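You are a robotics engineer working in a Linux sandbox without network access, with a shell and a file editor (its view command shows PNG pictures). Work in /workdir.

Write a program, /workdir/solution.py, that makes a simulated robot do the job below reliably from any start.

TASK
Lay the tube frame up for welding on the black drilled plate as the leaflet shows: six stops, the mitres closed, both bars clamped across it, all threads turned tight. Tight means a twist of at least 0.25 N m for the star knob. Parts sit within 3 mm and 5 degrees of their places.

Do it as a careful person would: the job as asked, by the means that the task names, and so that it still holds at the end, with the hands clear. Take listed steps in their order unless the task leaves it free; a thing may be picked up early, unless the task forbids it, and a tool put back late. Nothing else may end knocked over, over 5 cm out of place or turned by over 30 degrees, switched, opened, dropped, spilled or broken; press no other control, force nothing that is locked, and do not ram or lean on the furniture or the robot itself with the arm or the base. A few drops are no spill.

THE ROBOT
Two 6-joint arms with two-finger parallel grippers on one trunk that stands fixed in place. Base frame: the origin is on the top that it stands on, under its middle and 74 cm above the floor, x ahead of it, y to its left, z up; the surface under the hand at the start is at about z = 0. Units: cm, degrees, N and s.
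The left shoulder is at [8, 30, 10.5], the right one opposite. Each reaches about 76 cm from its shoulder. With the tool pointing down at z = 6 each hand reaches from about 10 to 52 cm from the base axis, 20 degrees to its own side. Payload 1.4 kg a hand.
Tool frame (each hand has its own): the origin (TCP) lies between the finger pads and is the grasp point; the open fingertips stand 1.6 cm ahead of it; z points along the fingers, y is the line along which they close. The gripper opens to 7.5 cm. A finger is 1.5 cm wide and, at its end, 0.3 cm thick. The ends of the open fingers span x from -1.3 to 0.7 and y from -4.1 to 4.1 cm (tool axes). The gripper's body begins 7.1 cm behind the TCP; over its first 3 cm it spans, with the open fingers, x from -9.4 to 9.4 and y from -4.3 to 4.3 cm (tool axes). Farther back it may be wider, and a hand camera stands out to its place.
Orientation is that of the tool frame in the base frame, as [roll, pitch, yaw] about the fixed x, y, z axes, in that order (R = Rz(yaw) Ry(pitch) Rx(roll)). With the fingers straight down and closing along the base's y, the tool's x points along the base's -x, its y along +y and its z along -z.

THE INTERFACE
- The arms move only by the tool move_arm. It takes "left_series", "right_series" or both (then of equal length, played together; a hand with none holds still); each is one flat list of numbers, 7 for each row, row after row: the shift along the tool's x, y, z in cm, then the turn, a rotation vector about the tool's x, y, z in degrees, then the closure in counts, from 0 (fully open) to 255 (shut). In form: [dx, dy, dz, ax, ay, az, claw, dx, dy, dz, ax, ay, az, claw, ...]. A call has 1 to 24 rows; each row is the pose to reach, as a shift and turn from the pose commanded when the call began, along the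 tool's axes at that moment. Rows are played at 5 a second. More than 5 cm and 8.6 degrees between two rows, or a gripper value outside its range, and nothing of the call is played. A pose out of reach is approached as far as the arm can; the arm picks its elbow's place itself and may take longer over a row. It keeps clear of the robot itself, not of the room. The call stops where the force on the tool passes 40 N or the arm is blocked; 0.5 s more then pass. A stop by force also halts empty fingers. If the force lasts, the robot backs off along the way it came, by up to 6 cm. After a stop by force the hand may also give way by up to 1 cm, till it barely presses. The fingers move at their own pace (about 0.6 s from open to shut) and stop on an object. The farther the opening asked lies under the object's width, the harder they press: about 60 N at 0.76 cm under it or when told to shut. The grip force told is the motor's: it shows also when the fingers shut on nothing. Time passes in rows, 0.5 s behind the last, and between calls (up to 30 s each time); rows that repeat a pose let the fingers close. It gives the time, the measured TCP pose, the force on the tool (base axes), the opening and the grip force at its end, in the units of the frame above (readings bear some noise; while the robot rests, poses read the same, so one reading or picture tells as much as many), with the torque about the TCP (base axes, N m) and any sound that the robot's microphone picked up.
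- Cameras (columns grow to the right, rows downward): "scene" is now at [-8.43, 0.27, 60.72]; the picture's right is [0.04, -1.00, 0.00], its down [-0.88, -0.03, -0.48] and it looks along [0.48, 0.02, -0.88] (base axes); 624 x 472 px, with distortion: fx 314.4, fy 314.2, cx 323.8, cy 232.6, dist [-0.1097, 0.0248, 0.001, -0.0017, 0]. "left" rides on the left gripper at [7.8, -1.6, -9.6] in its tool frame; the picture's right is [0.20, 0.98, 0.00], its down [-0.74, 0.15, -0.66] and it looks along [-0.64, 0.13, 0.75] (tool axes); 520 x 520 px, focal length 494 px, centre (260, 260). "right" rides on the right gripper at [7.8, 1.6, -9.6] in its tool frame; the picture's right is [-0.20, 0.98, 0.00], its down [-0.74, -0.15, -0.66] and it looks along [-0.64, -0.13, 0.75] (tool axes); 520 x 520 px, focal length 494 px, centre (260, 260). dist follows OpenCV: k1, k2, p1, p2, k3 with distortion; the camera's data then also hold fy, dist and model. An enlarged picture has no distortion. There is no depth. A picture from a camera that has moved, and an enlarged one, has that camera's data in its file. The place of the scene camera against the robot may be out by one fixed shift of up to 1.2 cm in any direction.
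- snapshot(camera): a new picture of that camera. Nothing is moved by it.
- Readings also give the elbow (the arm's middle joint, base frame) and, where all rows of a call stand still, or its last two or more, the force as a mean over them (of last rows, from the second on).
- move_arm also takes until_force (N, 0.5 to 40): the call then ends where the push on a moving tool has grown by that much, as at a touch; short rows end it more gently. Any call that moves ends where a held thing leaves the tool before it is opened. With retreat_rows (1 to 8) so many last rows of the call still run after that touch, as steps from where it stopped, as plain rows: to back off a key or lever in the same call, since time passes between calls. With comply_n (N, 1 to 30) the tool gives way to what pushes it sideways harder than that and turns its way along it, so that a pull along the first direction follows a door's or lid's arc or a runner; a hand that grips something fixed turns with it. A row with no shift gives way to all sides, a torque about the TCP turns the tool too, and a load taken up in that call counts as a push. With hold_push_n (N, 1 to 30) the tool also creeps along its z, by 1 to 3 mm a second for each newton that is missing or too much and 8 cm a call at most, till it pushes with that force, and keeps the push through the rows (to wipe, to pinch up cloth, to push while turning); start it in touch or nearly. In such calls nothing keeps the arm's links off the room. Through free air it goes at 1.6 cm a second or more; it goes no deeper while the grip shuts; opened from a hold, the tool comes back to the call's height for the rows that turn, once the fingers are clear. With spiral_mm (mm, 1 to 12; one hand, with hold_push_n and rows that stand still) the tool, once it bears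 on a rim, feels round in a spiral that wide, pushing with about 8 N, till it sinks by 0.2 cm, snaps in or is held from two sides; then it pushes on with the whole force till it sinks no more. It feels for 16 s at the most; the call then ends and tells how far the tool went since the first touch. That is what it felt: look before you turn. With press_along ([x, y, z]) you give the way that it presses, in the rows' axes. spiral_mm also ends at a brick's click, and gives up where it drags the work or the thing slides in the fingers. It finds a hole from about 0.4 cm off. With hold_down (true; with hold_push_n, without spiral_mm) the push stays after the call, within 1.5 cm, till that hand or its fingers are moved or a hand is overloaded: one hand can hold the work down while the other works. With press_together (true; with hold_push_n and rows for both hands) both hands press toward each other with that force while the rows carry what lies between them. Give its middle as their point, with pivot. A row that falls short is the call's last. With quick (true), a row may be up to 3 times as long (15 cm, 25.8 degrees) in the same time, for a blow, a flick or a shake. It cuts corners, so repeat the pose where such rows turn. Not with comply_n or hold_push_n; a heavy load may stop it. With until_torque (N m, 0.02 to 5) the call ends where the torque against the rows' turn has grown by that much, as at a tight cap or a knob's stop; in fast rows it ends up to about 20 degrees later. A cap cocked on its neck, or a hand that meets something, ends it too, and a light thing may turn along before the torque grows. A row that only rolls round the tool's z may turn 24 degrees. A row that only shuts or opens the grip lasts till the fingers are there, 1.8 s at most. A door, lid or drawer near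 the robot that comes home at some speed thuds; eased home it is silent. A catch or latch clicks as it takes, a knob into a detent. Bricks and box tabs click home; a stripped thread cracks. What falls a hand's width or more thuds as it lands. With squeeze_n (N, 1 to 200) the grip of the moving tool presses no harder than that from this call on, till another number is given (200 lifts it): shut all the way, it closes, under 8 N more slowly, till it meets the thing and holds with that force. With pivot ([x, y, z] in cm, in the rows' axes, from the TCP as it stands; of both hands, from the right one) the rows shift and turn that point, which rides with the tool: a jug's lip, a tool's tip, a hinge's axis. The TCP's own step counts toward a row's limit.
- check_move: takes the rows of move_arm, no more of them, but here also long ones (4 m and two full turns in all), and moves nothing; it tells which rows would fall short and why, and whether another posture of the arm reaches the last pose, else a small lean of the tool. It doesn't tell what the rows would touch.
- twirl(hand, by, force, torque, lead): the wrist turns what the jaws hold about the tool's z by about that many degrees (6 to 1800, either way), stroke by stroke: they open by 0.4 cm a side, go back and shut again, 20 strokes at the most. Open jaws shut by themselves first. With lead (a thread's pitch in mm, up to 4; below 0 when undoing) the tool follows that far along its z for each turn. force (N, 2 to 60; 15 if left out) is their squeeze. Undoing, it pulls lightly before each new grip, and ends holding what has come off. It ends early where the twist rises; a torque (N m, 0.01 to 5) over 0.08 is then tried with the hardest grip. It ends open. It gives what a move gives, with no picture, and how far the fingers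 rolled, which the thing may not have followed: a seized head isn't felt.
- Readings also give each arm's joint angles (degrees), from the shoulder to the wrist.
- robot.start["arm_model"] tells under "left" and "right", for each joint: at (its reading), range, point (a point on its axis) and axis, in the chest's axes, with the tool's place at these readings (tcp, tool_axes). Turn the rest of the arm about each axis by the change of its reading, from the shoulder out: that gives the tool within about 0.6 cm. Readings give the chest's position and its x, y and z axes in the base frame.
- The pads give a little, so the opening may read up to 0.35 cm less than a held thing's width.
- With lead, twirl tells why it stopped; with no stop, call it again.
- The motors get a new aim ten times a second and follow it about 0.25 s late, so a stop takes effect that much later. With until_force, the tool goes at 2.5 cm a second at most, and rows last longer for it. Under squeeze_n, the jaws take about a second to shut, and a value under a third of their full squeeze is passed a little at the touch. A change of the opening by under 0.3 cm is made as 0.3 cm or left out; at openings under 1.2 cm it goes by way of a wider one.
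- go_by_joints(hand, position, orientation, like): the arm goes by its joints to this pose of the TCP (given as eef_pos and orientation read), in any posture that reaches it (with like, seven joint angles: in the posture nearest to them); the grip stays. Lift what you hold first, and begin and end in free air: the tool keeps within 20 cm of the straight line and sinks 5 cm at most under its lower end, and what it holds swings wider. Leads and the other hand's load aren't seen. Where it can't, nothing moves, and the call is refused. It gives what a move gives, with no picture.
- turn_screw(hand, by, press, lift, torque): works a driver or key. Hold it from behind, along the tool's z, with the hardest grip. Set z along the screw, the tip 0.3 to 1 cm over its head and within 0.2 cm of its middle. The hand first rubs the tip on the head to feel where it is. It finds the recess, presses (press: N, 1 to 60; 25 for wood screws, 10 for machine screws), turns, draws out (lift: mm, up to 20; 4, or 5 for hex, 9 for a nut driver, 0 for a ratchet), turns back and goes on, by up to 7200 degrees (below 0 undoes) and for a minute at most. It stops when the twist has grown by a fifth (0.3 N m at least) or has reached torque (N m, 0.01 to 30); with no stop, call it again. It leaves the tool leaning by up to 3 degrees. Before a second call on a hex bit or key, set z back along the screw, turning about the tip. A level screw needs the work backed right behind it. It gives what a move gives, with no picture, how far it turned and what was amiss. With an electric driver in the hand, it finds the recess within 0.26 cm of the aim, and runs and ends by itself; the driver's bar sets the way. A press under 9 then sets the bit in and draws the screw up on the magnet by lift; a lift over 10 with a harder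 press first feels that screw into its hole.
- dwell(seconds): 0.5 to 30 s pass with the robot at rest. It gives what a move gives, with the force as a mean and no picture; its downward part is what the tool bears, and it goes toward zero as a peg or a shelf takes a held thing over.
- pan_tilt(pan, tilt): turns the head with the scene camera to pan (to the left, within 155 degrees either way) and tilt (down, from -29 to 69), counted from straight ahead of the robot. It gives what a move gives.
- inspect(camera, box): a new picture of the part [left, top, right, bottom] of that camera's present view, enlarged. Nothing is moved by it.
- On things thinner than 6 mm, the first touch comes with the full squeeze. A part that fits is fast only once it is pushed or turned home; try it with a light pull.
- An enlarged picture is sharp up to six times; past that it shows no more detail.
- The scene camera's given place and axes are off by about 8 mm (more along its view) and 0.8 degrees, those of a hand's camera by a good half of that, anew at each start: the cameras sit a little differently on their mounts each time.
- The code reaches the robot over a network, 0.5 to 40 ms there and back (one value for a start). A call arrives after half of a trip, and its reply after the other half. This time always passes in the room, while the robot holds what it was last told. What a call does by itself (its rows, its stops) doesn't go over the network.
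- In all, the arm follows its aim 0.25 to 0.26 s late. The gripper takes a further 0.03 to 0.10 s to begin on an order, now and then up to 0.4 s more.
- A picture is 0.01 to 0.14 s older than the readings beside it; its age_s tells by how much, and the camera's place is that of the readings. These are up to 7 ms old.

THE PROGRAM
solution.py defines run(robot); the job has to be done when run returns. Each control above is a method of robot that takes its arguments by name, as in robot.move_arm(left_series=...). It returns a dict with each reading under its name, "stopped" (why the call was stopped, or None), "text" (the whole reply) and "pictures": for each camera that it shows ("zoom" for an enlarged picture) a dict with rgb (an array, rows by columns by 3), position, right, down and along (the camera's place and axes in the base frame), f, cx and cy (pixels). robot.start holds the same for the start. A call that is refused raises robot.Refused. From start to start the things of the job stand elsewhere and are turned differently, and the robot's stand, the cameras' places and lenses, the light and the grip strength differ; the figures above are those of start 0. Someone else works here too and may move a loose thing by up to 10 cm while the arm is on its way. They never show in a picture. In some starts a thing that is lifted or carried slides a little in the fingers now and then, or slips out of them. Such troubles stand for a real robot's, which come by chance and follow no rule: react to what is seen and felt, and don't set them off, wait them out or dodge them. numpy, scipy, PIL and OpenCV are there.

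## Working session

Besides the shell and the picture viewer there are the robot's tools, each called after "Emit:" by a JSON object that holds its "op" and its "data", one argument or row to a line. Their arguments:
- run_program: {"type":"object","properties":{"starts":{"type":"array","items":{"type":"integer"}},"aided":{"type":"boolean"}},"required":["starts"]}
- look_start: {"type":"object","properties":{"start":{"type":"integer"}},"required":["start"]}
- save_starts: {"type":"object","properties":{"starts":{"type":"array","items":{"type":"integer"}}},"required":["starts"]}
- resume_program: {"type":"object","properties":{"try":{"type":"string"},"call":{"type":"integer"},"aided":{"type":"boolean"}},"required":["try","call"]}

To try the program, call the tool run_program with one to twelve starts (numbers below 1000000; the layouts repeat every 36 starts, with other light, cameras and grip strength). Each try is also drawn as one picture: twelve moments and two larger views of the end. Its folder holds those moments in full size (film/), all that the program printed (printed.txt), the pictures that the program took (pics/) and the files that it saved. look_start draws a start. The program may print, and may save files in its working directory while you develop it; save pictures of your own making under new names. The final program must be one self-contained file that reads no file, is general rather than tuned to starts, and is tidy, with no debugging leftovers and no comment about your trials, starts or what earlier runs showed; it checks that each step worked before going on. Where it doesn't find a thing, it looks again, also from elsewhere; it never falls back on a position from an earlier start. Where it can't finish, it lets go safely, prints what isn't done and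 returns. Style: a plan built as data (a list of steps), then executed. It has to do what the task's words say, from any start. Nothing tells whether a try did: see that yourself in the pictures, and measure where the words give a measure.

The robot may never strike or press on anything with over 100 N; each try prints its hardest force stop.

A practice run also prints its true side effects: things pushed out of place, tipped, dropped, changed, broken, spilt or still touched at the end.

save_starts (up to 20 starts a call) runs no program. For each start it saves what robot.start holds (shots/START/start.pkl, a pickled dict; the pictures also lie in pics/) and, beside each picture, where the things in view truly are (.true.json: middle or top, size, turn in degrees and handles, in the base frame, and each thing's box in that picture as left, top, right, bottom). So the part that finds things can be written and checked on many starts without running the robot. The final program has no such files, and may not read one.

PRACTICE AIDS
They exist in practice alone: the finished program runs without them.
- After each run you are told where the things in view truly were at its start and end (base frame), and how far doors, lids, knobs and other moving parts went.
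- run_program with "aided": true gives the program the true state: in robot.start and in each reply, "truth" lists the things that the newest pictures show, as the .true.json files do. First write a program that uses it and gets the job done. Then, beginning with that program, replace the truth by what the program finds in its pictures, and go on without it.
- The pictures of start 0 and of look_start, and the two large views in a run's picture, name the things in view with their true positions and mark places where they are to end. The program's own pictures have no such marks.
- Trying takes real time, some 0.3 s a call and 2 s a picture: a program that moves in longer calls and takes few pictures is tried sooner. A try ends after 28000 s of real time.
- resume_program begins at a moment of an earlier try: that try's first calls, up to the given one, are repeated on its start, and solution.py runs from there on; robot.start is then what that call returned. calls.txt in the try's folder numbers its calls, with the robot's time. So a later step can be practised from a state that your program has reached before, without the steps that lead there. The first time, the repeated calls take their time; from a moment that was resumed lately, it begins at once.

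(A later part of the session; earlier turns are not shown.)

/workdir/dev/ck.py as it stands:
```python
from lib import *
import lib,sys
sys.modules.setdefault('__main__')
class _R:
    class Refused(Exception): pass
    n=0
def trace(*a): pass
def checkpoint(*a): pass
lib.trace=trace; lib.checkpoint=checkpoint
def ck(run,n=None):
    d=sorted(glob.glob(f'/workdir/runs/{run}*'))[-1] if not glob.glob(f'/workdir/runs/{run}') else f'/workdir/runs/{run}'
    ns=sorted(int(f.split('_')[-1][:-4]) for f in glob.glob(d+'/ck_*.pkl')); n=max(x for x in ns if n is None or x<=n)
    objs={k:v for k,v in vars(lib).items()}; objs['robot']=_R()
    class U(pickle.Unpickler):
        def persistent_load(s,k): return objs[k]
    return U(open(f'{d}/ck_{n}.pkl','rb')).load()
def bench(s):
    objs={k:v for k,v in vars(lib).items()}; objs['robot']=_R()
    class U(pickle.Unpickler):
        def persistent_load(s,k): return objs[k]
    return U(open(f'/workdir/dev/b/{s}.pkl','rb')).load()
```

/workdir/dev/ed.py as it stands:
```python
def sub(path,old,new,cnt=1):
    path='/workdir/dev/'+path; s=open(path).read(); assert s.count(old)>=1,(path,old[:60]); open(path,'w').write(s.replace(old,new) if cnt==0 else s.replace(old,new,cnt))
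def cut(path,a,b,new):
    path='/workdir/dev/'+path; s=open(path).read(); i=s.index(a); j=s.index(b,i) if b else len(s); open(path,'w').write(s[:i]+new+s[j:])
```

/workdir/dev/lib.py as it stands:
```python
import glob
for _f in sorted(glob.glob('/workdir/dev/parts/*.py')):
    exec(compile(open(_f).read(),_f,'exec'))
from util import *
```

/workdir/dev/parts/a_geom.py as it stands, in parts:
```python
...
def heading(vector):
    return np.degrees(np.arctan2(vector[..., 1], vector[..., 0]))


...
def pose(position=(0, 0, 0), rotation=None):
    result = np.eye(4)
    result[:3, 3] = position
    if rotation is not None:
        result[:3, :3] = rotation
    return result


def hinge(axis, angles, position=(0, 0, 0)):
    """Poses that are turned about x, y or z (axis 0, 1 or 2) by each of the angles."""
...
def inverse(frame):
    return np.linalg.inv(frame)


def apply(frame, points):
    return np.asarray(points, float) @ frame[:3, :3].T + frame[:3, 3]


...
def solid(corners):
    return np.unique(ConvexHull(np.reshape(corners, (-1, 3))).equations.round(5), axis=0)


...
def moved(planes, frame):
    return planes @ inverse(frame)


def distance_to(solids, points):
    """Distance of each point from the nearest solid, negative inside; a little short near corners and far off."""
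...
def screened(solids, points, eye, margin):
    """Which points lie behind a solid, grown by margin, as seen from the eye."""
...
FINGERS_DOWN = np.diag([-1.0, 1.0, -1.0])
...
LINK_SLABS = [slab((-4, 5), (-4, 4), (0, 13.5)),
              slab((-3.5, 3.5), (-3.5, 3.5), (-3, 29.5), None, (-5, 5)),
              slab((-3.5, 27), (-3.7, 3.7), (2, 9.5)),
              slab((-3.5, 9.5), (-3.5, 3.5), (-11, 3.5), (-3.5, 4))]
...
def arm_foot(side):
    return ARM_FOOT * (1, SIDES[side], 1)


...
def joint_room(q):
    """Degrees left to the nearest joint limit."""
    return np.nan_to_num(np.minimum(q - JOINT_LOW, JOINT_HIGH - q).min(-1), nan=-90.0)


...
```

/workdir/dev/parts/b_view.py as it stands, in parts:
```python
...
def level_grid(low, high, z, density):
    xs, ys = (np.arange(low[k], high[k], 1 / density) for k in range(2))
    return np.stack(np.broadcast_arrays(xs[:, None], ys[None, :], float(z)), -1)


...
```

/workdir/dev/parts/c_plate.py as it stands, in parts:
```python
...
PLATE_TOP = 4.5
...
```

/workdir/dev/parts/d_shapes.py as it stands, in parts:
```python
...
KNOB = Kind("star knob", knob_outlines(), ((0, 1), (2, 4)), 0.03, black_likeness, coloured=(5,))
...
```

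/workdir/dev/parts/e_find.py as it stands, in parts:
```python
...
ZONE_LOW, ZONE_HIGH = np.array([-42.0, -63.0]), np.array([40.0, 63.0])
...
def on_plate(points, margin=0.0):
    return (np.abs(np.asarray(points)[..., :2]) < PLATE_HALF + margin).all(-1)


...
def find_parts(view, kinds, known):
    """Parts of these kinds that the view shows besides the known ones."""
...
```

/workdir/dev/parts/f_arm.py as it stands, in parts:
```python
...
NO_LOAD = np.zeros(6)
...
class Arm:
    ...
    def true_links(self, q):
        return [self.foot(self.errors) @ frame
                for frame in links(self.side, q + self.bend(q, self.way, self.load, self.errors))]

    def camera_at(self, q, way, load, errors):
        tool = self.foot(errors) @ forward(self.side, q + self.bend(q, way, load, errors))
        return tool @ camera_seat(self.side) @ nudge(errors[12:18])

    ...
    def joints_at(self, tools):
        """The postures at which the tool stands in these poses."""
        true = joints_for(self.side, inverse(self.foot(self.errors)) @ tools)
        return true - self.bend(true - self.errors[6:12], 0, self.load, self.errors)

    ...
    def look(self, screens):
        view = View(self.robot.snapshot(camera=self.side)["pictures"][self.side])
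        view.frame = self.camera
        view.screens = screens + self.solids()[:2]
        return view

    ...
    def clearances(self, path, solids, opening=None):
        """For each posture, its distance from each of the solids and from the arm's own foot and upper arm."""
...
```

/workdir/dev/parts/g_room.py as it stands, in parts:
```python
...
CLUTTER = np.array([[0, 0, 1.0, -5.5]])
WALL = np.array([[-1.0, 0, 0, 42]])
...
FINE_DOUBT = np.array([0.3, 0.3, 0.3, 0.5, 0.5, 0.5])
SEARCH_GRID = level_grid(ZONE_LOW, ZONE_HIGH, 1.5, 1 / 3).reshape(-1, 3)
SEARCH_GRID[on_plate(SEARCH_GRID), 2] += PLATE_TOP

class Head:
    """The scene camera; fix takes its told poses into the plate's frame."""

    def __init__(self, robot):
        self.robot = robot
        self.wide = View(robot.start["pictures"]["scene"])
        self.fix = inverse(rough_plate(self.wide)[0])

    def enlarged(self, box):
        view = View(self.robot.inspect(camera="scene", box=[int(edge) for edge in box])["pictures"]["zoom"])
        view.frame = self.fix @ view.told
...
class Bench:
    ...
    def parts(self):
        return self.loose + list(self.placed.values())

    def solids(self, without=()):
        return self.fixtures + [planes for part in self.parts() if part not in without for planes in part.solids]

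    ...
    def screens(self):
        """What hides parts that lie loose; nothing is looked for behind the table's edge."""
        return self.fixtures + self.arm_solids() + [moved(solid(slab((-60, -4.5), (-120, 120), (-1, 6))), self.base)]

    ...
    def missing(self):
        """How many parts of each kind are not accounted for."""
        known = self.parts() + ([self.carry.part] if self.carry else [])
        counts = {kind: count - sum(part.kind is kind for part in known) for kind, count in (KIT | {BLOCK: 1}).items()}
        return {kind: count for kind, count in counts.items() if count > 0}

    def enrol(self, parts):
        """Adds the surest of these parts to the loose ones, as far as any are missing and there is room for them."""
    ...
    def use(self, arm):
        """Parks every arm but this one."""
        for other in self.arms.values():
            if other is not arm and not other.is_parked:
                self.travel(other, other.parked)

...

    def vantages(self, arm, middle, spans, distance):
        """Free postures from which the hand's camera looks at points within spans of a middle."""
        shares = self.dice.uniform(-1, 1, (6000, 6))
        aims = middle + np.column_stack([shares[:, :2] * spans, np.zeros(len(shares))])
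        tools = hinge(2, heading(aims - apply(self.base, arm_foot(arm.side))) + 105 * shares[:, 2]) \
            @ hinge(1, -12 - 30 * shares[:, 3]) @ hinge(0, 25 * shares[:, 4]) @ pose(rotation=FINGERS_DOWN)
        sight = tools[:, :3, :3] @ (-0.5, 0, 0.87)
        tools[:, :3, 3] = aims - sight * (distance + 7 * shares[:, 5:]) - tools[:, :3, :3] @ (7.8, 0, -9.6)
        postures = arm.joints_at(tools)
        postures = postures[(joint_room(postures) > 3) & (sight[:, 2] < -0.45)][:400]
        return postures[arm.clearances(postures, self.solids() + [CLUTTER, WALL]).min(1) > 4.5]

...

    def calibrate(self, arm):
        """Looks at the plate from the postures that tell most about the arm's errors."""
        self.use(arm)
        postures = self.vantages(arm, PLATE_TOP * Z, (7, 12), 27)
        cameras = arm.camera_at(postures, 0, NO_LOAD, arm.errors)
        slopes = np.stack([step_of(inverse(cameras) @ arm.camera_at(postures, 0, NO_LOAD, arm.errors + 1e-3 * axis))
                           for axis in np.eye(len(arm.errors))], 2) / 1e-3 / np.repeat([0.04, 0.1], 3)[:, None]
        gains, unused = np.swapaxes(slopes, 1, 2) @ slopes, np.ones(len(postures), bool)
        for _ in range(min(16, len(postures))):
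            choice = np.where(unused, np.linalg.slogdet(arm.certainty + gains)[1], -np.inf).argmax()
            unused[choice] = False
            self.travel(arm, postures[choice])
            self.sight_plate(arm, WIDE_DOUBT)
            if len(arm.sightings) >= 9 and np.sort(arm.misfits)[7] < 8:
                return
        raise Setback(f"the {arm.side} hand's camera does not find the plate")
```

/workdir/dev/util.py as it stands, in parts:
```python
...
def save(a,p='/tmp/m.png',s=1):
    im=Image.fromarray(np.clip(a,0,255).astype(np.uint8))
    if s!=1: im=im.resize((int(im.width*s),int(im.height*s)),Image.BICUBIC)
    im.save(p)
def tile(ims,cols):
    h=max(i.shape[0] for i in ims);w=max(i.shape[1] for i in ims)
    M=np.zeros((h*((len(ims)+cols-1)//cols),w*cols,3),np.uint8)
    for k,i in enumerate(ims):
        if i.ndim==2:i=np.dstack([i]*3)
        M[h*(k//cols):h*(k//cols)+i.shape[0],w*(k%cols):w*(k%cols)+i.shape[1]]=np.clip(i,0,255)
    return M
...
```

View /tmp/m.png

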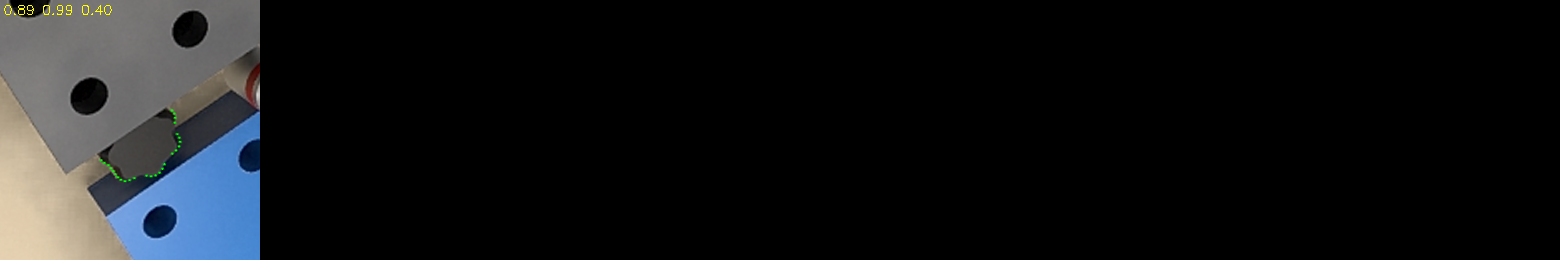

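```bash
cd /workdir/dev; grep -n "def level_grid" -A8 parts/b_view.py; grep -n "def shows" -A14 parts/b_view.py; for s in 12 25; do grep -m2 " stock " ../runs/034_start$s/trace.txt | tail -1 | grep -o "('star k[^)]*)"; done; python3 - <<'E'
from ed import *
cut('parts/g_room.py','SEARCH_GRID = ','\n\nclass Head','''SEARCH_GRID = level_grid(ZONE_LOW, ZONE_HIGH, 0.5, 1 / 1.5).reshape(-1, 3)
SEARCH_GRID[on_plate(SEARCH_GRID), 2] += PLATE_TOP
''')
cut('parts/g_room.py','    def vantages(','    def calibrate(','''    def vantages(self, arm, aims, distance):
        """Free postures from which the hand's camera looks at one or another of these points."""
        shares = self.dice.uniform(-1, 1, (6000, 4))
        aims = self.dice.choice(aims, len(shares))
        tools = hinge(2, heading(aims - apply(self.base, arm_foot(arm.side))) + 105 * shares[:, 0]) \\
            @ hinge(1, -12 - 30 * shares[:, 1]) @ hinge(0, 25 * shares[:, 2]) @ pose(rotation=FINGERS_DOWN)
        sight = tools[:, :3, :3] @ (-0.5, 0, 0.87)
        tools[:, :3, 3] = aims - sight * (distance + 7 * shares[:, 3:]) - tools[:, :3, :3] @ (7.8, 0, -9.6)
        postures = arm.joints_at(tools)
        postures = postures[(joint_room(postures) > 3) & (sight[:, 2] < -0.45)][:400]
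        return postures[arm.clearances(postures, self.solids() + [CLUTTER, WALL]).min(1) > 4.5]

    def shown_from(self, arm, posture, points):
        """Which of the points the hand's camera would have well in view."""
        camera = arm.camera_at(posture, 0, NO_LOAD, arm.errors)
        right, down, along = apply(inverse(camera), points).T
        shown = (np.abs(right) < 0.43 * along) & (np.abs(down + 0.1 * along) < 0.33 * along) & (along < 55)
        column = moved(solid(LINK_SLABS[0]), arm.true_links(posture)[0])
        shown[shown] = ~screened(self.fixtures + [column], points[shown], camera[:3, 3], 0)
        return shown

    def search(self, kinds):
        """Looks for missing parts from the hands, first where the head cannot see."""
        free = distance_to(self.screens(), SEARCH_GRID + Z) > 0.7
        points, unseen = SEARCH_GRID[free], self.unseen[free]
        beside = on_plate(points, 4) & ~on_plate(points)
        weights = 1.0 + 10 * unseen + 60 * beside * (unseen + 0.1)
        options = [(arm, posture, self.shown_from(arm, posture, points)) for arm in self.arms.values()
                   for aims, distance in ((points, 34), (points[beside], 28)) for posture in self.vantages(arm, aims, distance)[:120]]
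        for _ in range(16):
            wanted = [kind for kind in self.missing() if kind in kinds]
            arm, posture, shown = max(options, key=lambda option: weights[option[2]].sum() * (1 if option[0].is_parked else 1.5))
            if not wanted or weights[shown].sum() < 30:
                break
            weights[shown] *= 0.05
            self.use(arm)
            self.travel(arm, posture)
            view = arm.look(self.screens() + self.solids())
            self.enrol([part for part in find_parts(view, wanted, self.parts()) if part.seen > 0.25 and part.merit > 0.55])
            trace("search", arm.side, view.on_level(view.centre, 0), {kind.name: count for kind, count in self.missing().items()})

''')
sub('parts/g_room.py',"postures = self.vantages(arm, PLATE_TOP * Z, (7, 12), 27)","postures = self.vantages(arm, level_grid((-7, -12), (7, 12), PLATE_TOP, 1).reshape(-1, 3), 27)")
E
cat > srch2.py <<'E'
import sys,time
from ck import *
import lib
for s in map(int,sys.argv[1:]):
    b=ck(f'034_start{s}',90); b.loose=[p for p in b.loose if p.kind is not KNOB]
    for a in b.arms.values(): a.q=a.parked
    eye=b.head.fix@b.head.wide.told
    b.unseen=screened(b.screens()+b.solids(),SEARCH_GRID,eye[:3,3],0)
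    img=np.zeros(len(SEARCH_GRID)); n=[0]
    def travel(arm,p):
        arm.q=p
        if not arm.is_parked:
            n[0]+=1; sh=b.shown_from(arm,p,SEARCH_GRID); img[sh&(img==0)]=n[0]
    b.travel=travel
    class V:
        centre=0
        def on_level(*a): return 0
    for a in b.arms.values(): a.look=lambda s:V()
    lib.find_parts=lambda *a:[]
    t=time.time(); b.search([KNOB]); print(s,n,time.time()-t)
    sh=level_grid(ZONE_LOW,ZONE_HIGH,0.5,1/1.5).shape[:2]
    im=cv2.applyColorMap((img*15).astype(np.uint8).reshape(sh),cv2.COLORMAP_JET)[...,::-1].copy(); im[(img==0).reshape(sh)]=128; im[((img==0)&b.unseen).reshape(sh)]=255; im[(distance_to(b.screens(),SEARCH_GRID+Z)<0.7).reshape(sh)]=0
    globals().setdefault('ims',[]).append(cv2.resize(im[::-1,::-1],None,fx=6,fy=6,interpolation=0))
save(tile(ims,3))
E
OMP_NUM_THREADS=1 python3 srch2.py 12 17 28 24 31 3
```

```text
116:def level_grid(low, high, z, density):
117-    xs, ys = (np.arange(low[k], high[k], 1 / density) for k in range(2))
118-    return np.stack(np.broadcast_arrays(xs[:, None], ys[None, :], float(z)), -1)
119-
120-
121-def disc(radius):
122-    span = np.arange(-math.ceil(radius), math.ceil(radius) + 1)
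123-    return np.clip(radius + 0.5 - np.hypot(span[:, None], span[None, :]), 0, 1).astype(np.float32)
124-
76:    def shows(self, points, border=3):
77-        ahead = (points - self.frame[:3, 3]) @ self.frame[:3, 2] > 2
78-        return ahead & self.holds(self.project(points), border) & ~screened(self.screens, points, self.frame[:3, 3], 0.15)
79-
80-    def scale_at(self, point):
81-        """Pixels to the centimetre."""
82-        return self.focal[0] / max((point - self.frame[:3, 3]) @ self.frame[:3, 2], 1.0)
83-
84-
85-def stitch(wide, tiles, zoom):
86-    """One large picture, along the wide picture's axes, from enlarged ones of the same camera, lit like it."""
87-    focal, low = wide.focal[0] * zoom, np.array([-1.25, -0.85])
88-    size = tuple(int(2 * focal * -edge) for edge in low)
89-    canvas = np.full(size[::-1] + (3,), 255, np.uint8)
90-    lens = np.array([[focal, 0, -low[0] * focal], [0, focal, -low[1] * focal], [0, 0, 1]])
('star k', 50.0, -17.3, 1.5, 0, 0.75)
('star k', 57.6, -61.3, 1.5, 0, 0.67)
('star k', 20.8, -80.4, 1.5, 0, 0.77)
('star k', 42.2, -58.5, 1.5, 0, 0.63)
12 [16] 2.960810661315918
17 [16] 3.1954896450042725
28 [16] 3.724442481994629
24 [16] 3.7168867588043213
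31 [16] 3.118525981903076
3 [16] 3.8335578441619873
```

View /tmp/m.png

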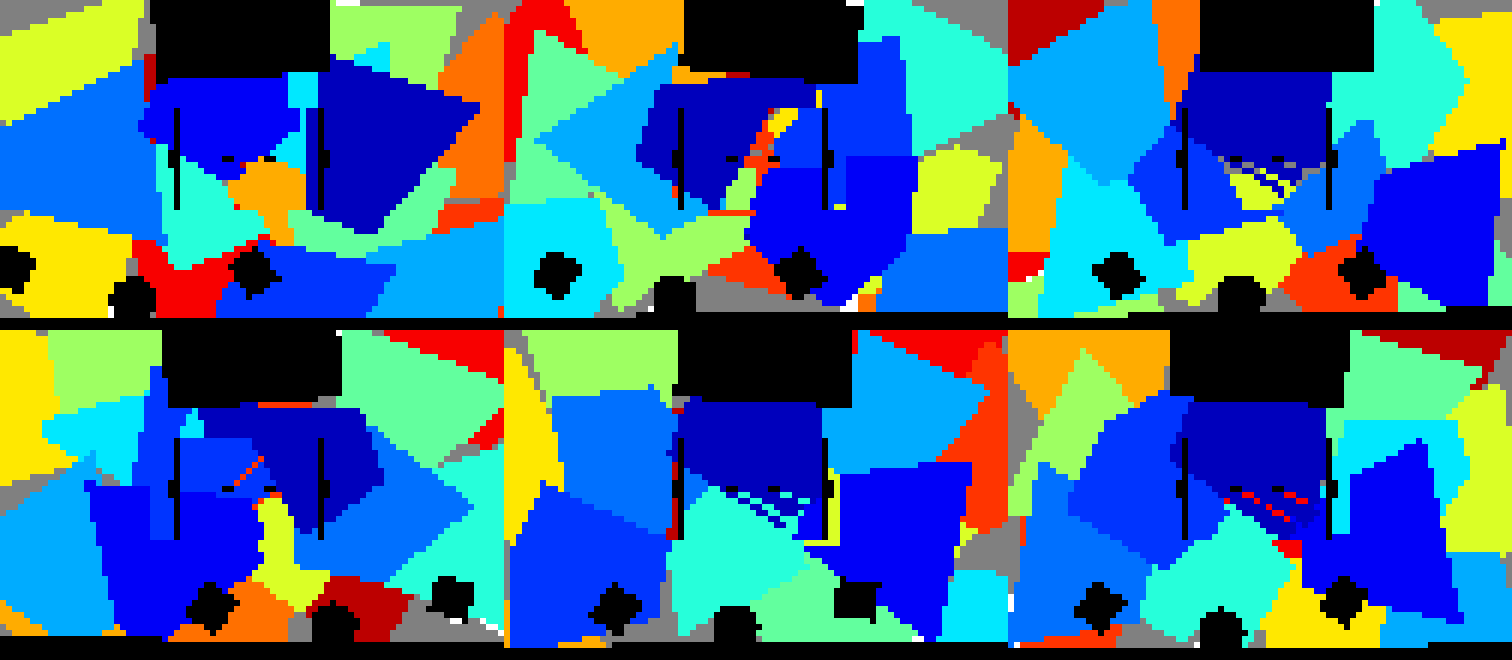

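```bash
cd /workdir/dev; grep -B1 "not where it was" ../runs/034_start*/trace.txt | grep refind | cut -c8-150; python3 - <<'E'
from util import *
import re,subprocess
ims=[]
for l in subprocess.getoutput('grep -B1 "not where it was" ../runs/034_start*/trace.txt | grep refind').split('\n'):
    d=l.split('/trace')[0]; n=int(re.search(r'#(\d+)',l)[1]); ims.append(np.array(Image.open(f'{d}/tr/{n:03d}.jpg')))
for n in (124,125,126): ims.append(np.array(Image.open(f'../runs/034_start28/tr/{n:03d}.jpg')))
save(tile(ims,5))
E
```

```text
/034_start12/trace.txt-[467] refind star k m0.34 s1.00 c0.22 v0.35 #127 [ 0.07  0.02 -0.06]
/034_start17/trace.txt-[256] refind stop p m0.58 s0.60 c0.97 v0.82 #31 [-1.02  0.95  0.03]
/034_start24/trace.txt-[181] refind stop p m0.33 s0.46 c0.50 v1.00 #26 [0.54 0.3  0.04]
/034_start28/trace.txt-[367] refind long t m0.34 s0.93 c0.29 v0.43 #96 [-0.04  0.08 -0.11]
/034_start28/trace.txt-[612] refind short  m0.30 s0.92 c0.17 v1.00 #182 [-0.01 -0.    0.01]
/034_start30/trace.txt-[506] refind short  m0.14 s0.96 c0.03 v0.41 #129 [-0.14  0.01 -0.08]
/034_start30/trace.txt-[863] refind star k m0.00 s0.00 c0.00 v1.00 #229 [0. 0. 0.]
```

View /tmp/m.png

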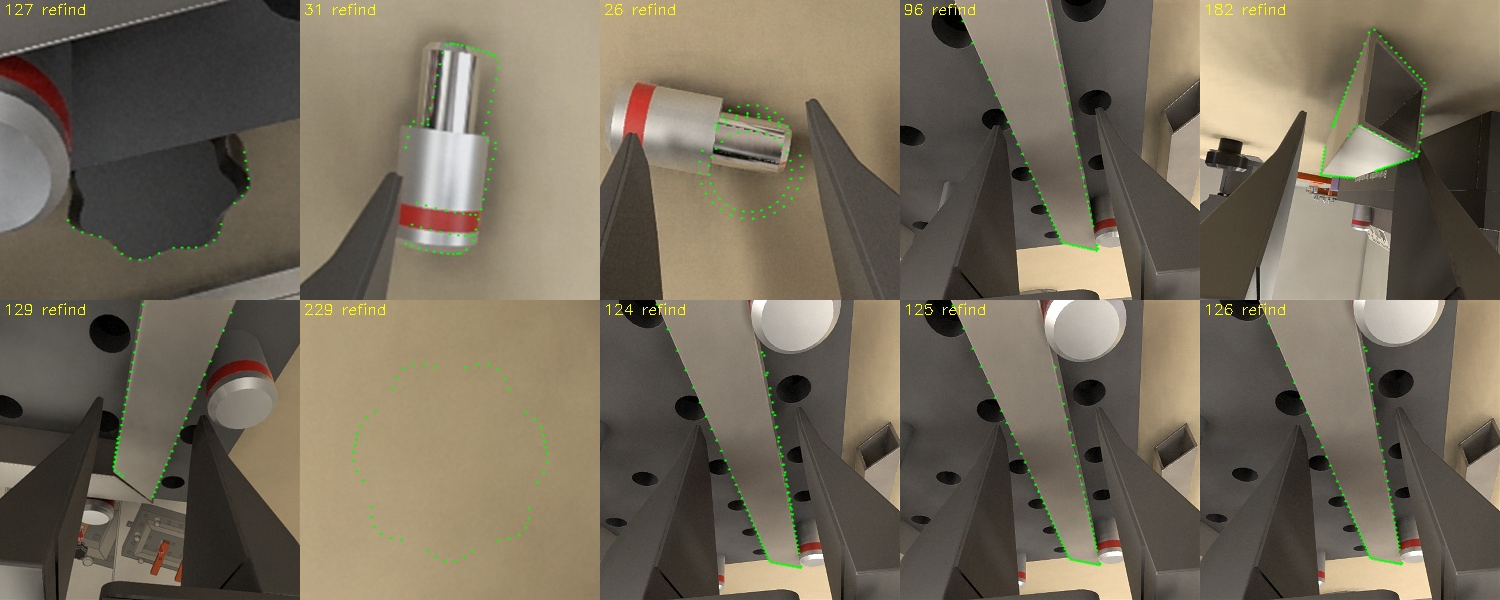

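```bash
cd /workdir/dev; T(){ grep -v "stops so far: [0-9]'\]" ../runs/034_start$1/trace.txt | grep -vE "^\[[0-9]+\] (holes|ends|push|TEXT check|head|pano)" | awk -F'[][]' -v a=$2 -v b=$3 '$2>=a && $2<=b' | cut -c1-${4:-210}; }; T 24 150 181; echo; T 24 204 206 700; echo; grep -n SETBACK ../runs/034_start25/trace.txt ../runs/034_start28/trace.txt | cut -c8-200; T 28 601 700
```

```text
[151] refind stop p m0.91 s0.91 c0.96 v1.00 #19 [ 0.02 -0.01 -0.02]
[151] miss [-0.06  0.07 -0.18 -0.26 -0.33  0.31]
[152] grip 2.30 54.10
[156] load stop p m0.85 s0.93 c0.97 v0.63 #20 [-0.   -0.04 -0.03 -0.37 -0.09 -0.01]
[158] load stop p m0.87 s0.96 c0.97 v0.63 #21 [ 0.01 -0.01 -0.01 -0.02  0.08  0.01]
[158] aim [-0.11 -0.04 -0.04] [-0.01 -0.12  0.05 -0.18  0.04 -0.11]
[159] enter [-0.04  0.01 -0.03] [0.6, 0.9, -0.3]
[160] down [0.   0.05 0.01] [1.5, -1.0, 3.3]
[164] measure stop p m0.89 s0.94 c0.97 v0.76 #22 [ 0.03  0.05  0.1  -0.38  0.07  0.  ]
[164] carry stop pin right 4 10.93 [ 22.11 -28.55  -0.  ] [ -0.  -15.    2.3] [  13.   60.   40.   70.   26. -100.] [ 39.  35.  80.  58.  26. -96.] 4.40
[171] refind stop p m0.60 s0.85 c0.50 v1.00 #23 [ 0.2  -0.2  -0.13]
[175] refind stop p m0.39 s0.56 c0.50 v1.00 #24 [-1.02  0.84 -0.02]
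[175] miss [ 0.5  -0.76  0.08 -0.94 -0.86 -0.04]
[178] refind stop p m0.39 s0.55 c0.50 v1.00 #25 [-0.86  0.06  0.04]
[178] miss [-0.15 -0.67 -0.42  0.01  1.04 -0.24]
[181] refind stop p m0.33 s0.46 c0.50 v1.00 #26 [0.54 0.3  0.04]
[181] SETBACK a stop pin is not where it was


/034_start25/trace.txt:102:[216] SETBACK the left arm was stopped: stopped in row 23 (left hand): the arm was blocked (hand on something outside); the commanded pose is now the measured one
/034_start25/trace.txt:574:[580] SETBACK a pose is out of the right arm's reach
/034_start25/trace.txt:583:[585] SETBACK a pose is out of the right arm's reach
/034_start25/trace.txt:694:[666] SETBACK no star knob is found that can be gripped
/034_start28/trace.txt:98:[204] SETBACK the right arm was stopped: stopped in row 6 (right hand): the held thing left the tool; the commanded pose is now the measured one
/034_start28/trace.txt:206:[367] SETBACK a long tube is not where it was
/034_start28/trace.txt:227:[411] SETBACK the fingers do not get round the long tube
/034_start28/trace.txt:248:[456] SETBACK the fingers do not get round the long tube
/034_start28/trace.txt:269:[500] SETBACK the fingers do not get round the long tube
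/034_start28/trace.txt:343:[612] SETBACK a short tube is not where it was
/034_start28/trace.txt:420:[710] SETBACK the short tube does not go down between its stop and the mitres
/034_start28/trace.txt:520:[863] SETBACK a pose is out of the right arm's reach
[601] measure short  m0.71 s1.00 c0.98 v0.36 #178 #179 [ 0.17 -0.02 -0.   -0.   -0.01  0.13]
[601] carry short tube left 0 20.39 [-16.56  12.09  -0.02] [  0.   -12.45   4.5 ] [-41. -28. 153.  27. -29. -41.] [-68.  52.  44.  69.  35.  59.] 4.50
[605] refind short  m0.78 s1.00 c0.83 v0.56 #180 [ 0.08 -0.23 -0.16]
[609] refind short  m0.63 s0.94 c0.50 v1.00 #181 [-0.06  0.14  0.17]
[609] miss [-0.25  0.42 -0.63 -0.73 -0.88  0.51]
[612] refind short  m0.30 s0.92 c0.17 v1.00 #182 [-0.01 -0.    0.01]
[612] SETBACK a short tube is not where it was
[642] stock [('clamp ', 20.1, -55.6, 0.7, 0, 1.0), ('blue b', 29.6, -31.0, 1.4, 0, 0.79), ('clamp ', 19.0, -40.1, 0.7, 0, 0.78), ('star k', 8.2, -7.8, 1.5, 0, 0.86), ('star k', 50.6, -35.2, 1.5, 0, 0.74), ('sho
[642] truth [('stop p', 24.5, -14.0, 5.0, -57.0, 0), ('stop p', 24.5, 6.0, 5.0, 34.0, 0), ('stop p', 34.5, -19.0, 5.0, 58.0, 0), ('stop p', 34.5, 11.0, 5.0, -97.0, 0), ('stop p', 44.5, -14.0, 5.0, 133.0, 0), ('
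[642] STEP 6 true up the long tubes 1003.60 988.50
[642] STEP 7 lay the short tubes 1003.60 988.50
[642] carry short tube left 0 26.62 [-16.57  12.08  -0.02] [  0.   -12.45   4.5 ] [-40. -29. 155.  27. -30. -43.] [-68.  51.  47.  67.  35.  60.] 4.50
[648] refind short  m0.89 s0.96 c0.96 v0.97 #195 [ 0.06 -0.23 -0.07]
[653] refind short  m0.66 s0.96 c0.50 v1.00 #196 [-0.06  0.11  0.11]
[653] miss [-0.07  0.47 -0.44 -0.85 -0.92  0.8 ]
[656] refind short  m0.68 s0.99 c0.50 v1.00 #197 [-0.02  0.   -0.  ]
[656] miss [-0.11  0.43 -0.15 -0.28 -0.16 -0.13]
[659] refind short  m0.67 s0.97 c0.50 v1.00 #198 [0.04 0.01 0.01]
[659] miss [-0.11  0.16 -0.12 -0.22 -0.15  0.03]
[660] grip 2.46 50.60
[665] load short  m0.00 s0.83 c0.00 v0.00 #200 [-0.15  0.04  0.03  1.31 -1.85 -0.47]
[668] load short  m0.00 s0.83 c0.00 v0.00 #202 [ 0.09 -0.07  0.43  0.75 16.16 -0.16]
[668] aim [-0.25 -0.76 -0.44] [ 0.63 -0.22  0.09  0.34 -0.14 -0.62]
[671] load short  m0.00 s0.97 c0.00 v0.00 #204 [-0.09  0.1   0.17 -1.75 -9.62  0.32]
[671] aim [-0.47 -0.03 -0.07] [ 0.92 -0.36  0.58 -0.44  0.35 -0.79]
[674] load short  m0.00 s0.85 c0.00 v0.00 #206 [-0.   -0.01 -0.01 -0.11 -0.03  0.29]
[674] aim [ 0.11  0.08 -0.56] [ 0.81 -0.5  -0.03  0.09  0.37 -0.68]
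[675] enter [0.25 0.2  0.55] [1.2, -3.3, -0.7]
[679] level [-0.34 -0.1   2.22] [ 0.33 -1.11 -0.38] [-2.0, -0.9, 2.8]
[682] load short  m0.00 s0.87 c0.00 v0.00 #208 [ 0.02 -0.02 -0.03 -0.32 -0.    0.28]
[685] load short  m0.00 s0.87 c0.00 v0.00 #210 [ 0.03 -0.01 -0.03 -0.3   0.12  0.33]
[685] aim [ 0.01  0.04 -0.18] [ 0.73 -0.78  0.32 -0.27  0.36 -0.57]
[686] enter [ 0.21 -0.03  0.25] [0.9, -2.4, -1.3]
[696] level [-0.26 -0.47  2.4 ] [ 0.98 -2.32 -0.96] [0.3, -2.4, 2.9]
[699] load short  m0.00 s0.91 c0.00 v0.00 #212 [-0.02 -0.01  0.02 -0.08 -0.1  -0.01]
```

```bash
cd /workdir/dev; T(){ grep -v "stops so far: [0-9]'\]" ../runs/034_start$1/trace.txt | grep -vE "^\[[0-9]+\] (holes|ends|push|TEXT check|head|pano)" | awk -F'[][]' -v a=$2 -v b=$3 '$2>=a && $2<=b' | cut -c1-${4:-210}; }; T 24 182 215 500; echo;  T 25 195 216; echo; T 28 185 204; echo; T 28 700 800;  python3 - <<'E'
from util import *
f=lambda s,n:np.array(Image.open(f'../runs/034_start{s}/tr/{n:03d}.jpg'))
save(tile([f(24,n) for n in (23,24,25,26)]+[f(28,n) for n in (199,200,201,202,203,204,205,206)],6))
E
```

```text
[203] stock [('clamp ', 30.9, -24.8, 0.7, 0, 0.98), ('clamp ', 62.9, -16.5, 0.7, 0, 0.93), ('blue b', 29.9, -4.8, 1.4, 0, 0.82), ('short ', 39.9, 60.5, 1.2, 0, 0.94), ('short ', 14.0, 69.0, 1.2, 0, 0.93), ('long t', 23.5, 44.9, 1.2, 0, 0.89), ('star k', 42.9, -1.6, 1.5, 0, 0.88), ('stop p', 53.9, -4.8, 1.2, 90, 0.86), ('long t', 17.1, 51.9, 1.2, 0, 0.81), ('star k', 48.8, 19.3, 1.5, 0, 0.74), ('stop p', 14.0, -8.2, 1.2, 90, 0.72)] {}
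[203] truth [('stop p', 54.0, -5.9, 1.2, -111.0, 90), ('stop p', 24.5, 11.0, 5.0, -167.0, 0), ('stop p', 44.5, 31.0, 5.0, -57.0, 0), ('stop p', 24.5, 31.0, 5.0, 126.0, 0), ('stop p', 34.5, 36.0, 5.0, 165.0, 0), ('stop p', 14.1, -8.6, 1.2, -103.0, 90), ('long m', 24.3, 44.2, 1.3, 4.0, 0), ('long m', 18.1, 51.3, 1.3, 3.0, 0), ('short ', 40.9, 59.5, 1.3, -19.0, 0), ('short ', 15.2, 68.4, 1.3, 1.0, 0), ('orange', 30.7, -25.7, 0.7, -98.0, 0), ('orange', 62.8, -17.8, 0.7, 98.0, 0), ('star k', 43.0, -2
[203] STEP 4 set the six stops 403.50 418.60
[203] carry stop pin left None 35.72 [ 22.01 -27.91   1.19] [-10.  -15.    2.3] [-38.  53.  57.  36.  10.  12.] [-81.  28. 107.  72.  47. -61.] 4.40
[208] refind stop p m0.90 s0.90 c0.97 v1.00 #32 [-0.12  0.18 -0.14]
[212] refind stop p m0.58 s0.87 c0.50 v0.76 #33 [-0.02 -0.15 -0.05]
[212] miss [ 0.05 -0.31  0.09  0.09 -0.14  0.23]
[215] refind stop p m0.55 s0.85 c0.50 v0.67 #34 [ 0.08 -0.02 -0.02]
[215] miss [-0.14  0.1   0.01  0.2  -0.07  0.08]

[195] enter [ 0.02 -0.04  0.09] [-0.9, -0.2, -0.5]
[196] down [0.05 0.03 0.04] [2.2, -3.3, 4.6]
[200] measure stop p m0.91 s0.95 c0.90 v0.80 #29 [ 0.04  0.02  0.1  -0.14  0.03  0.  ]
[200] carry stop pin right 3 27.09 [-20.81  -2.51   0.  ] [10.  10.   2.3] [ -5. -18. 141.  72.   4.  32.] [  5.  25.  88.  64.  12. -94.] 5.00
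[202] TEXT move_arm ["right hand out of reach, approached as far as the arm can: row 23 (row 23: the arm would meet the robot's body; short by 0.8 cm and 5.0 degrees)"]
[203] refind stop p m0.84 s0.89 c0.74 v1.00 #30 [-0.13 -0.04  0.14]
[205] carry stop pin right 3 27.38 [-20.94  -2.55   0.15] [10.  10.   2.3] [-20. -18. 141.  73.  -5. -31.] [  5.  25.  88.  64.  12. -94.] 5.00
[208] TEXT move_arm ["right hand out of reach, approached as far as the arm can: row 7 (row 7: the arm would meet the robot's body; short by 0.9 cm and 6.0 degrees)"]
[209] refind stop p m0.94 s0.94 c0.85 v1.00 #31 [0.03 0.09 0.05]
[211] carry stop pin left None 37.80 [-20.91  -2.47   0.19] [-5.  15.   2.3] [-79.  58.  39.  52.  -7. 104.] [ -72.   45.   54.   73.   11. -107.] 5.60
[216] TEXT move_arm ['stops so far: 1', 'stopped in row 23 (left hand): the arm was blocked (hand on something outside); the commanded pose is now the measured one']
[216] SETBACK the left arm was stopped: stopped in row 23 (left hand): the arm was blocked (hand on something outside); the commanded pose is now the measured one

[186] load stop p m0.85 s0.95 c0.97 v0.55 #28 [ 0.05  0.02 -0.08 -0.1   0.23  0.1 ]
[186] aim [-0.16  0.07 -0.41] [-0.11 -0.18 -0.32  0.29  0.03 -0.1 ]
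[188] load stop p m0.90 s0.99 c0.97 v0.65 #29 [-0.03 -0.01  0.03  0.06 -0.56  0.05]
[188] aim [ 0.12 -0.11  0.16] [ 0.02  0.06 -0.58  0.39 -0.05 -0.08]
[189] enter [-0.02  0.05  0.21] [2.9, 2.6, -0.2]
[190] down [-0.02  0.03  0.03] [3.2, 4.0, 0.6]
[194] measure stop p m0.91 s0.98 c0.98 v0.71 #30 [-0.04 -0.01  0.06  0.19 -0.25  0.  ]
[194] carry stop pin right 1 14.24 [  0.13 -35.97   1.19] [-10.   10.    2.3] [-40.  39.  86.  76.  17. -40.] [ 71.  -2. 141. -20. -24. -12.] 4.40
[198] refind stop p m0.97 s0.97 c0.98 v1.00 #31 [0.12 0.01 0.09]
[202] refind stop p m0.89 s0.89 c0.98 v1.00 #32 [ 0.05 -0.11 -0.08]
[202] miss [-0.17  0.14 -0.16 -0.09 -0.39 -0.03]
[203] grip 2.30 50.50
[204] TEXT move_arm ['stopped in row 6 (right hand): the held thing left the tool; the commanded pose is now the measured one']
[204] SETBACK the right arm was stopped: stopped in row 6 (right hand): the held thing left the tool; the commanded pose is now the measured one

[702] load short  m0.00 s0.87 c0.00 v0.00 #214 [ 0.01 -0.   -0.01  0.15  0.06  0.17]
[702] aim [-0.02  0.    0.13] [ 0.71 -0.51  0.12 -0.08  0.45 -0.33]
[703] enter [0.38 0.15 0.15] [1.8, -2.8, -1.7]
[709] level [-0.4  -0.56  2.45] [ 1.06 -2.   -0.97] [-1.0, -3.2, 3.2]
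[710] SETBACK the short tube does not go down between its stop and the mitres
[713] STEP 7 lay the short tubes 1110.80 1111.70
[713] carry short tube left None 28.81 [-16.54  11.97   0.02] [-28.85  14.13  -0.  ] [-40. -28. 154.  26. -30. -43.] [-122.   -9.  140.   61.   38.  102.] 4.50
[718] load short  m0.00 s0.63 c0.00 v0.00 #216 [ 0.37  0.   -0.34 -0.59  0.72  0.09]
[722] carry short tube right 0 14.11 [-28.85  14.13  -0.  ] [ -0.   -12.45   4.5 ] [  84.   28.   89.   65.  -10. -103.] [ 23.  17.  96.  58.  -4. -21.] 4.50
[732] refind short  m0.74 s0.96 c0.80 v0.52 #217 [-0.33 -0.28 -0.26]
[736] refind short  m0.76 s0.97 c0.83 v0.58 #218 [ 0.01 -0.01  0.01]
[736] miss [-0.02 -0.03 -0.05 -0.6  -0.12 -0.15]
[737] grip 2.46 49.70
[742] load short  m0.00 s0.92 c0.00 v0.00 #220 [ 0.04 -0.   -0.25 -0.25 -0.06  0.31]
[745] load short  m0.00 s0.94 c0.00 v0.00 #222 [ 0.02  0.01 -0.05  0.06 -0.42 -0.13]
[745] aim [-0.08  0.06 -0.02] [-0.08 -0.   -0.02 -0.15  0.09  0.2 ]
[746] enter [0.21 0.17 0.02] [3.4, 1.3, -1.4]
[750] level [-0.32 -0.15  0.57] [-0.65 -0.61 -0.64] [0.5, 1.1, -0.6]
[751] down [ 0.02 -0.06 -0.14] [-1.6, -0.9, -1.2]
[753] load short  m0.00 s0.92 c0.00 v0.00 #224 [-0.02  0.01 -0.09  0.01  0.44 -0.06]
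[754] work [-0.    0.06] [0. 0.]
[755] work [0.1  0.03] [-0.    0.06]
[756] work [-0.09  0.03] [0.04 0.09]
[757] work [0.   0.07] [0.   0.11]
[758] work [-0.09 -0.04] [0.   0.17]
[759] work [-0.09 -0.02] [-0.03  0.14]
[760] work [-0.04  0.02] [-0.07  0.12]
[765] measure short  m0.60 s0.99 c1.00 v0.34 #225 #226 [ 0.02  0.09 -0.    0.03  0.   -0.06]
[765] STEP 8 close the mitres 1151.90 1210.80
[771] mitres 0 0.01 0.17 [0.02 0.09] [0.11 0.21]
[776] refind short  m0.58 s1.00 c0.99 v0.27 #228 [-0.    0.01 -0.04]
[780] refind short  m0.60 s1.00 c0.97 v0.32 #229 [-0.02 -0.05 -0.09]
[780] miss [-0.13 -0.09 -0.15 -0.06 -0.19  0.26]
[781] grip 2.46 50.00
[783] load short  m0.00 s1.00 c0.00 v0.00 #231 [ 0.   -0.05 -0.    0.16  0.99  0.46]
[784] work [0.22 0.17] [0. 0.]
[785] work [0.18 0.09] [0.09 0.15]
[786] work [0.17 0.1 ] [0.16 0.23]
[787] work [0.16 0.06] [0.23 0.32]
[788] work [0.14 0.04] [0.29 0.37]
[789] work [0.13 0.03] [0.35 0.41]
[790] work [0.14 0.05] [0.4  0.44]
[795] measure short  m0.58 s0.95 c0.98 v0.35 #232 #233 [-0.18  0.13 -0.01  0.02  0.03  0.03]
```

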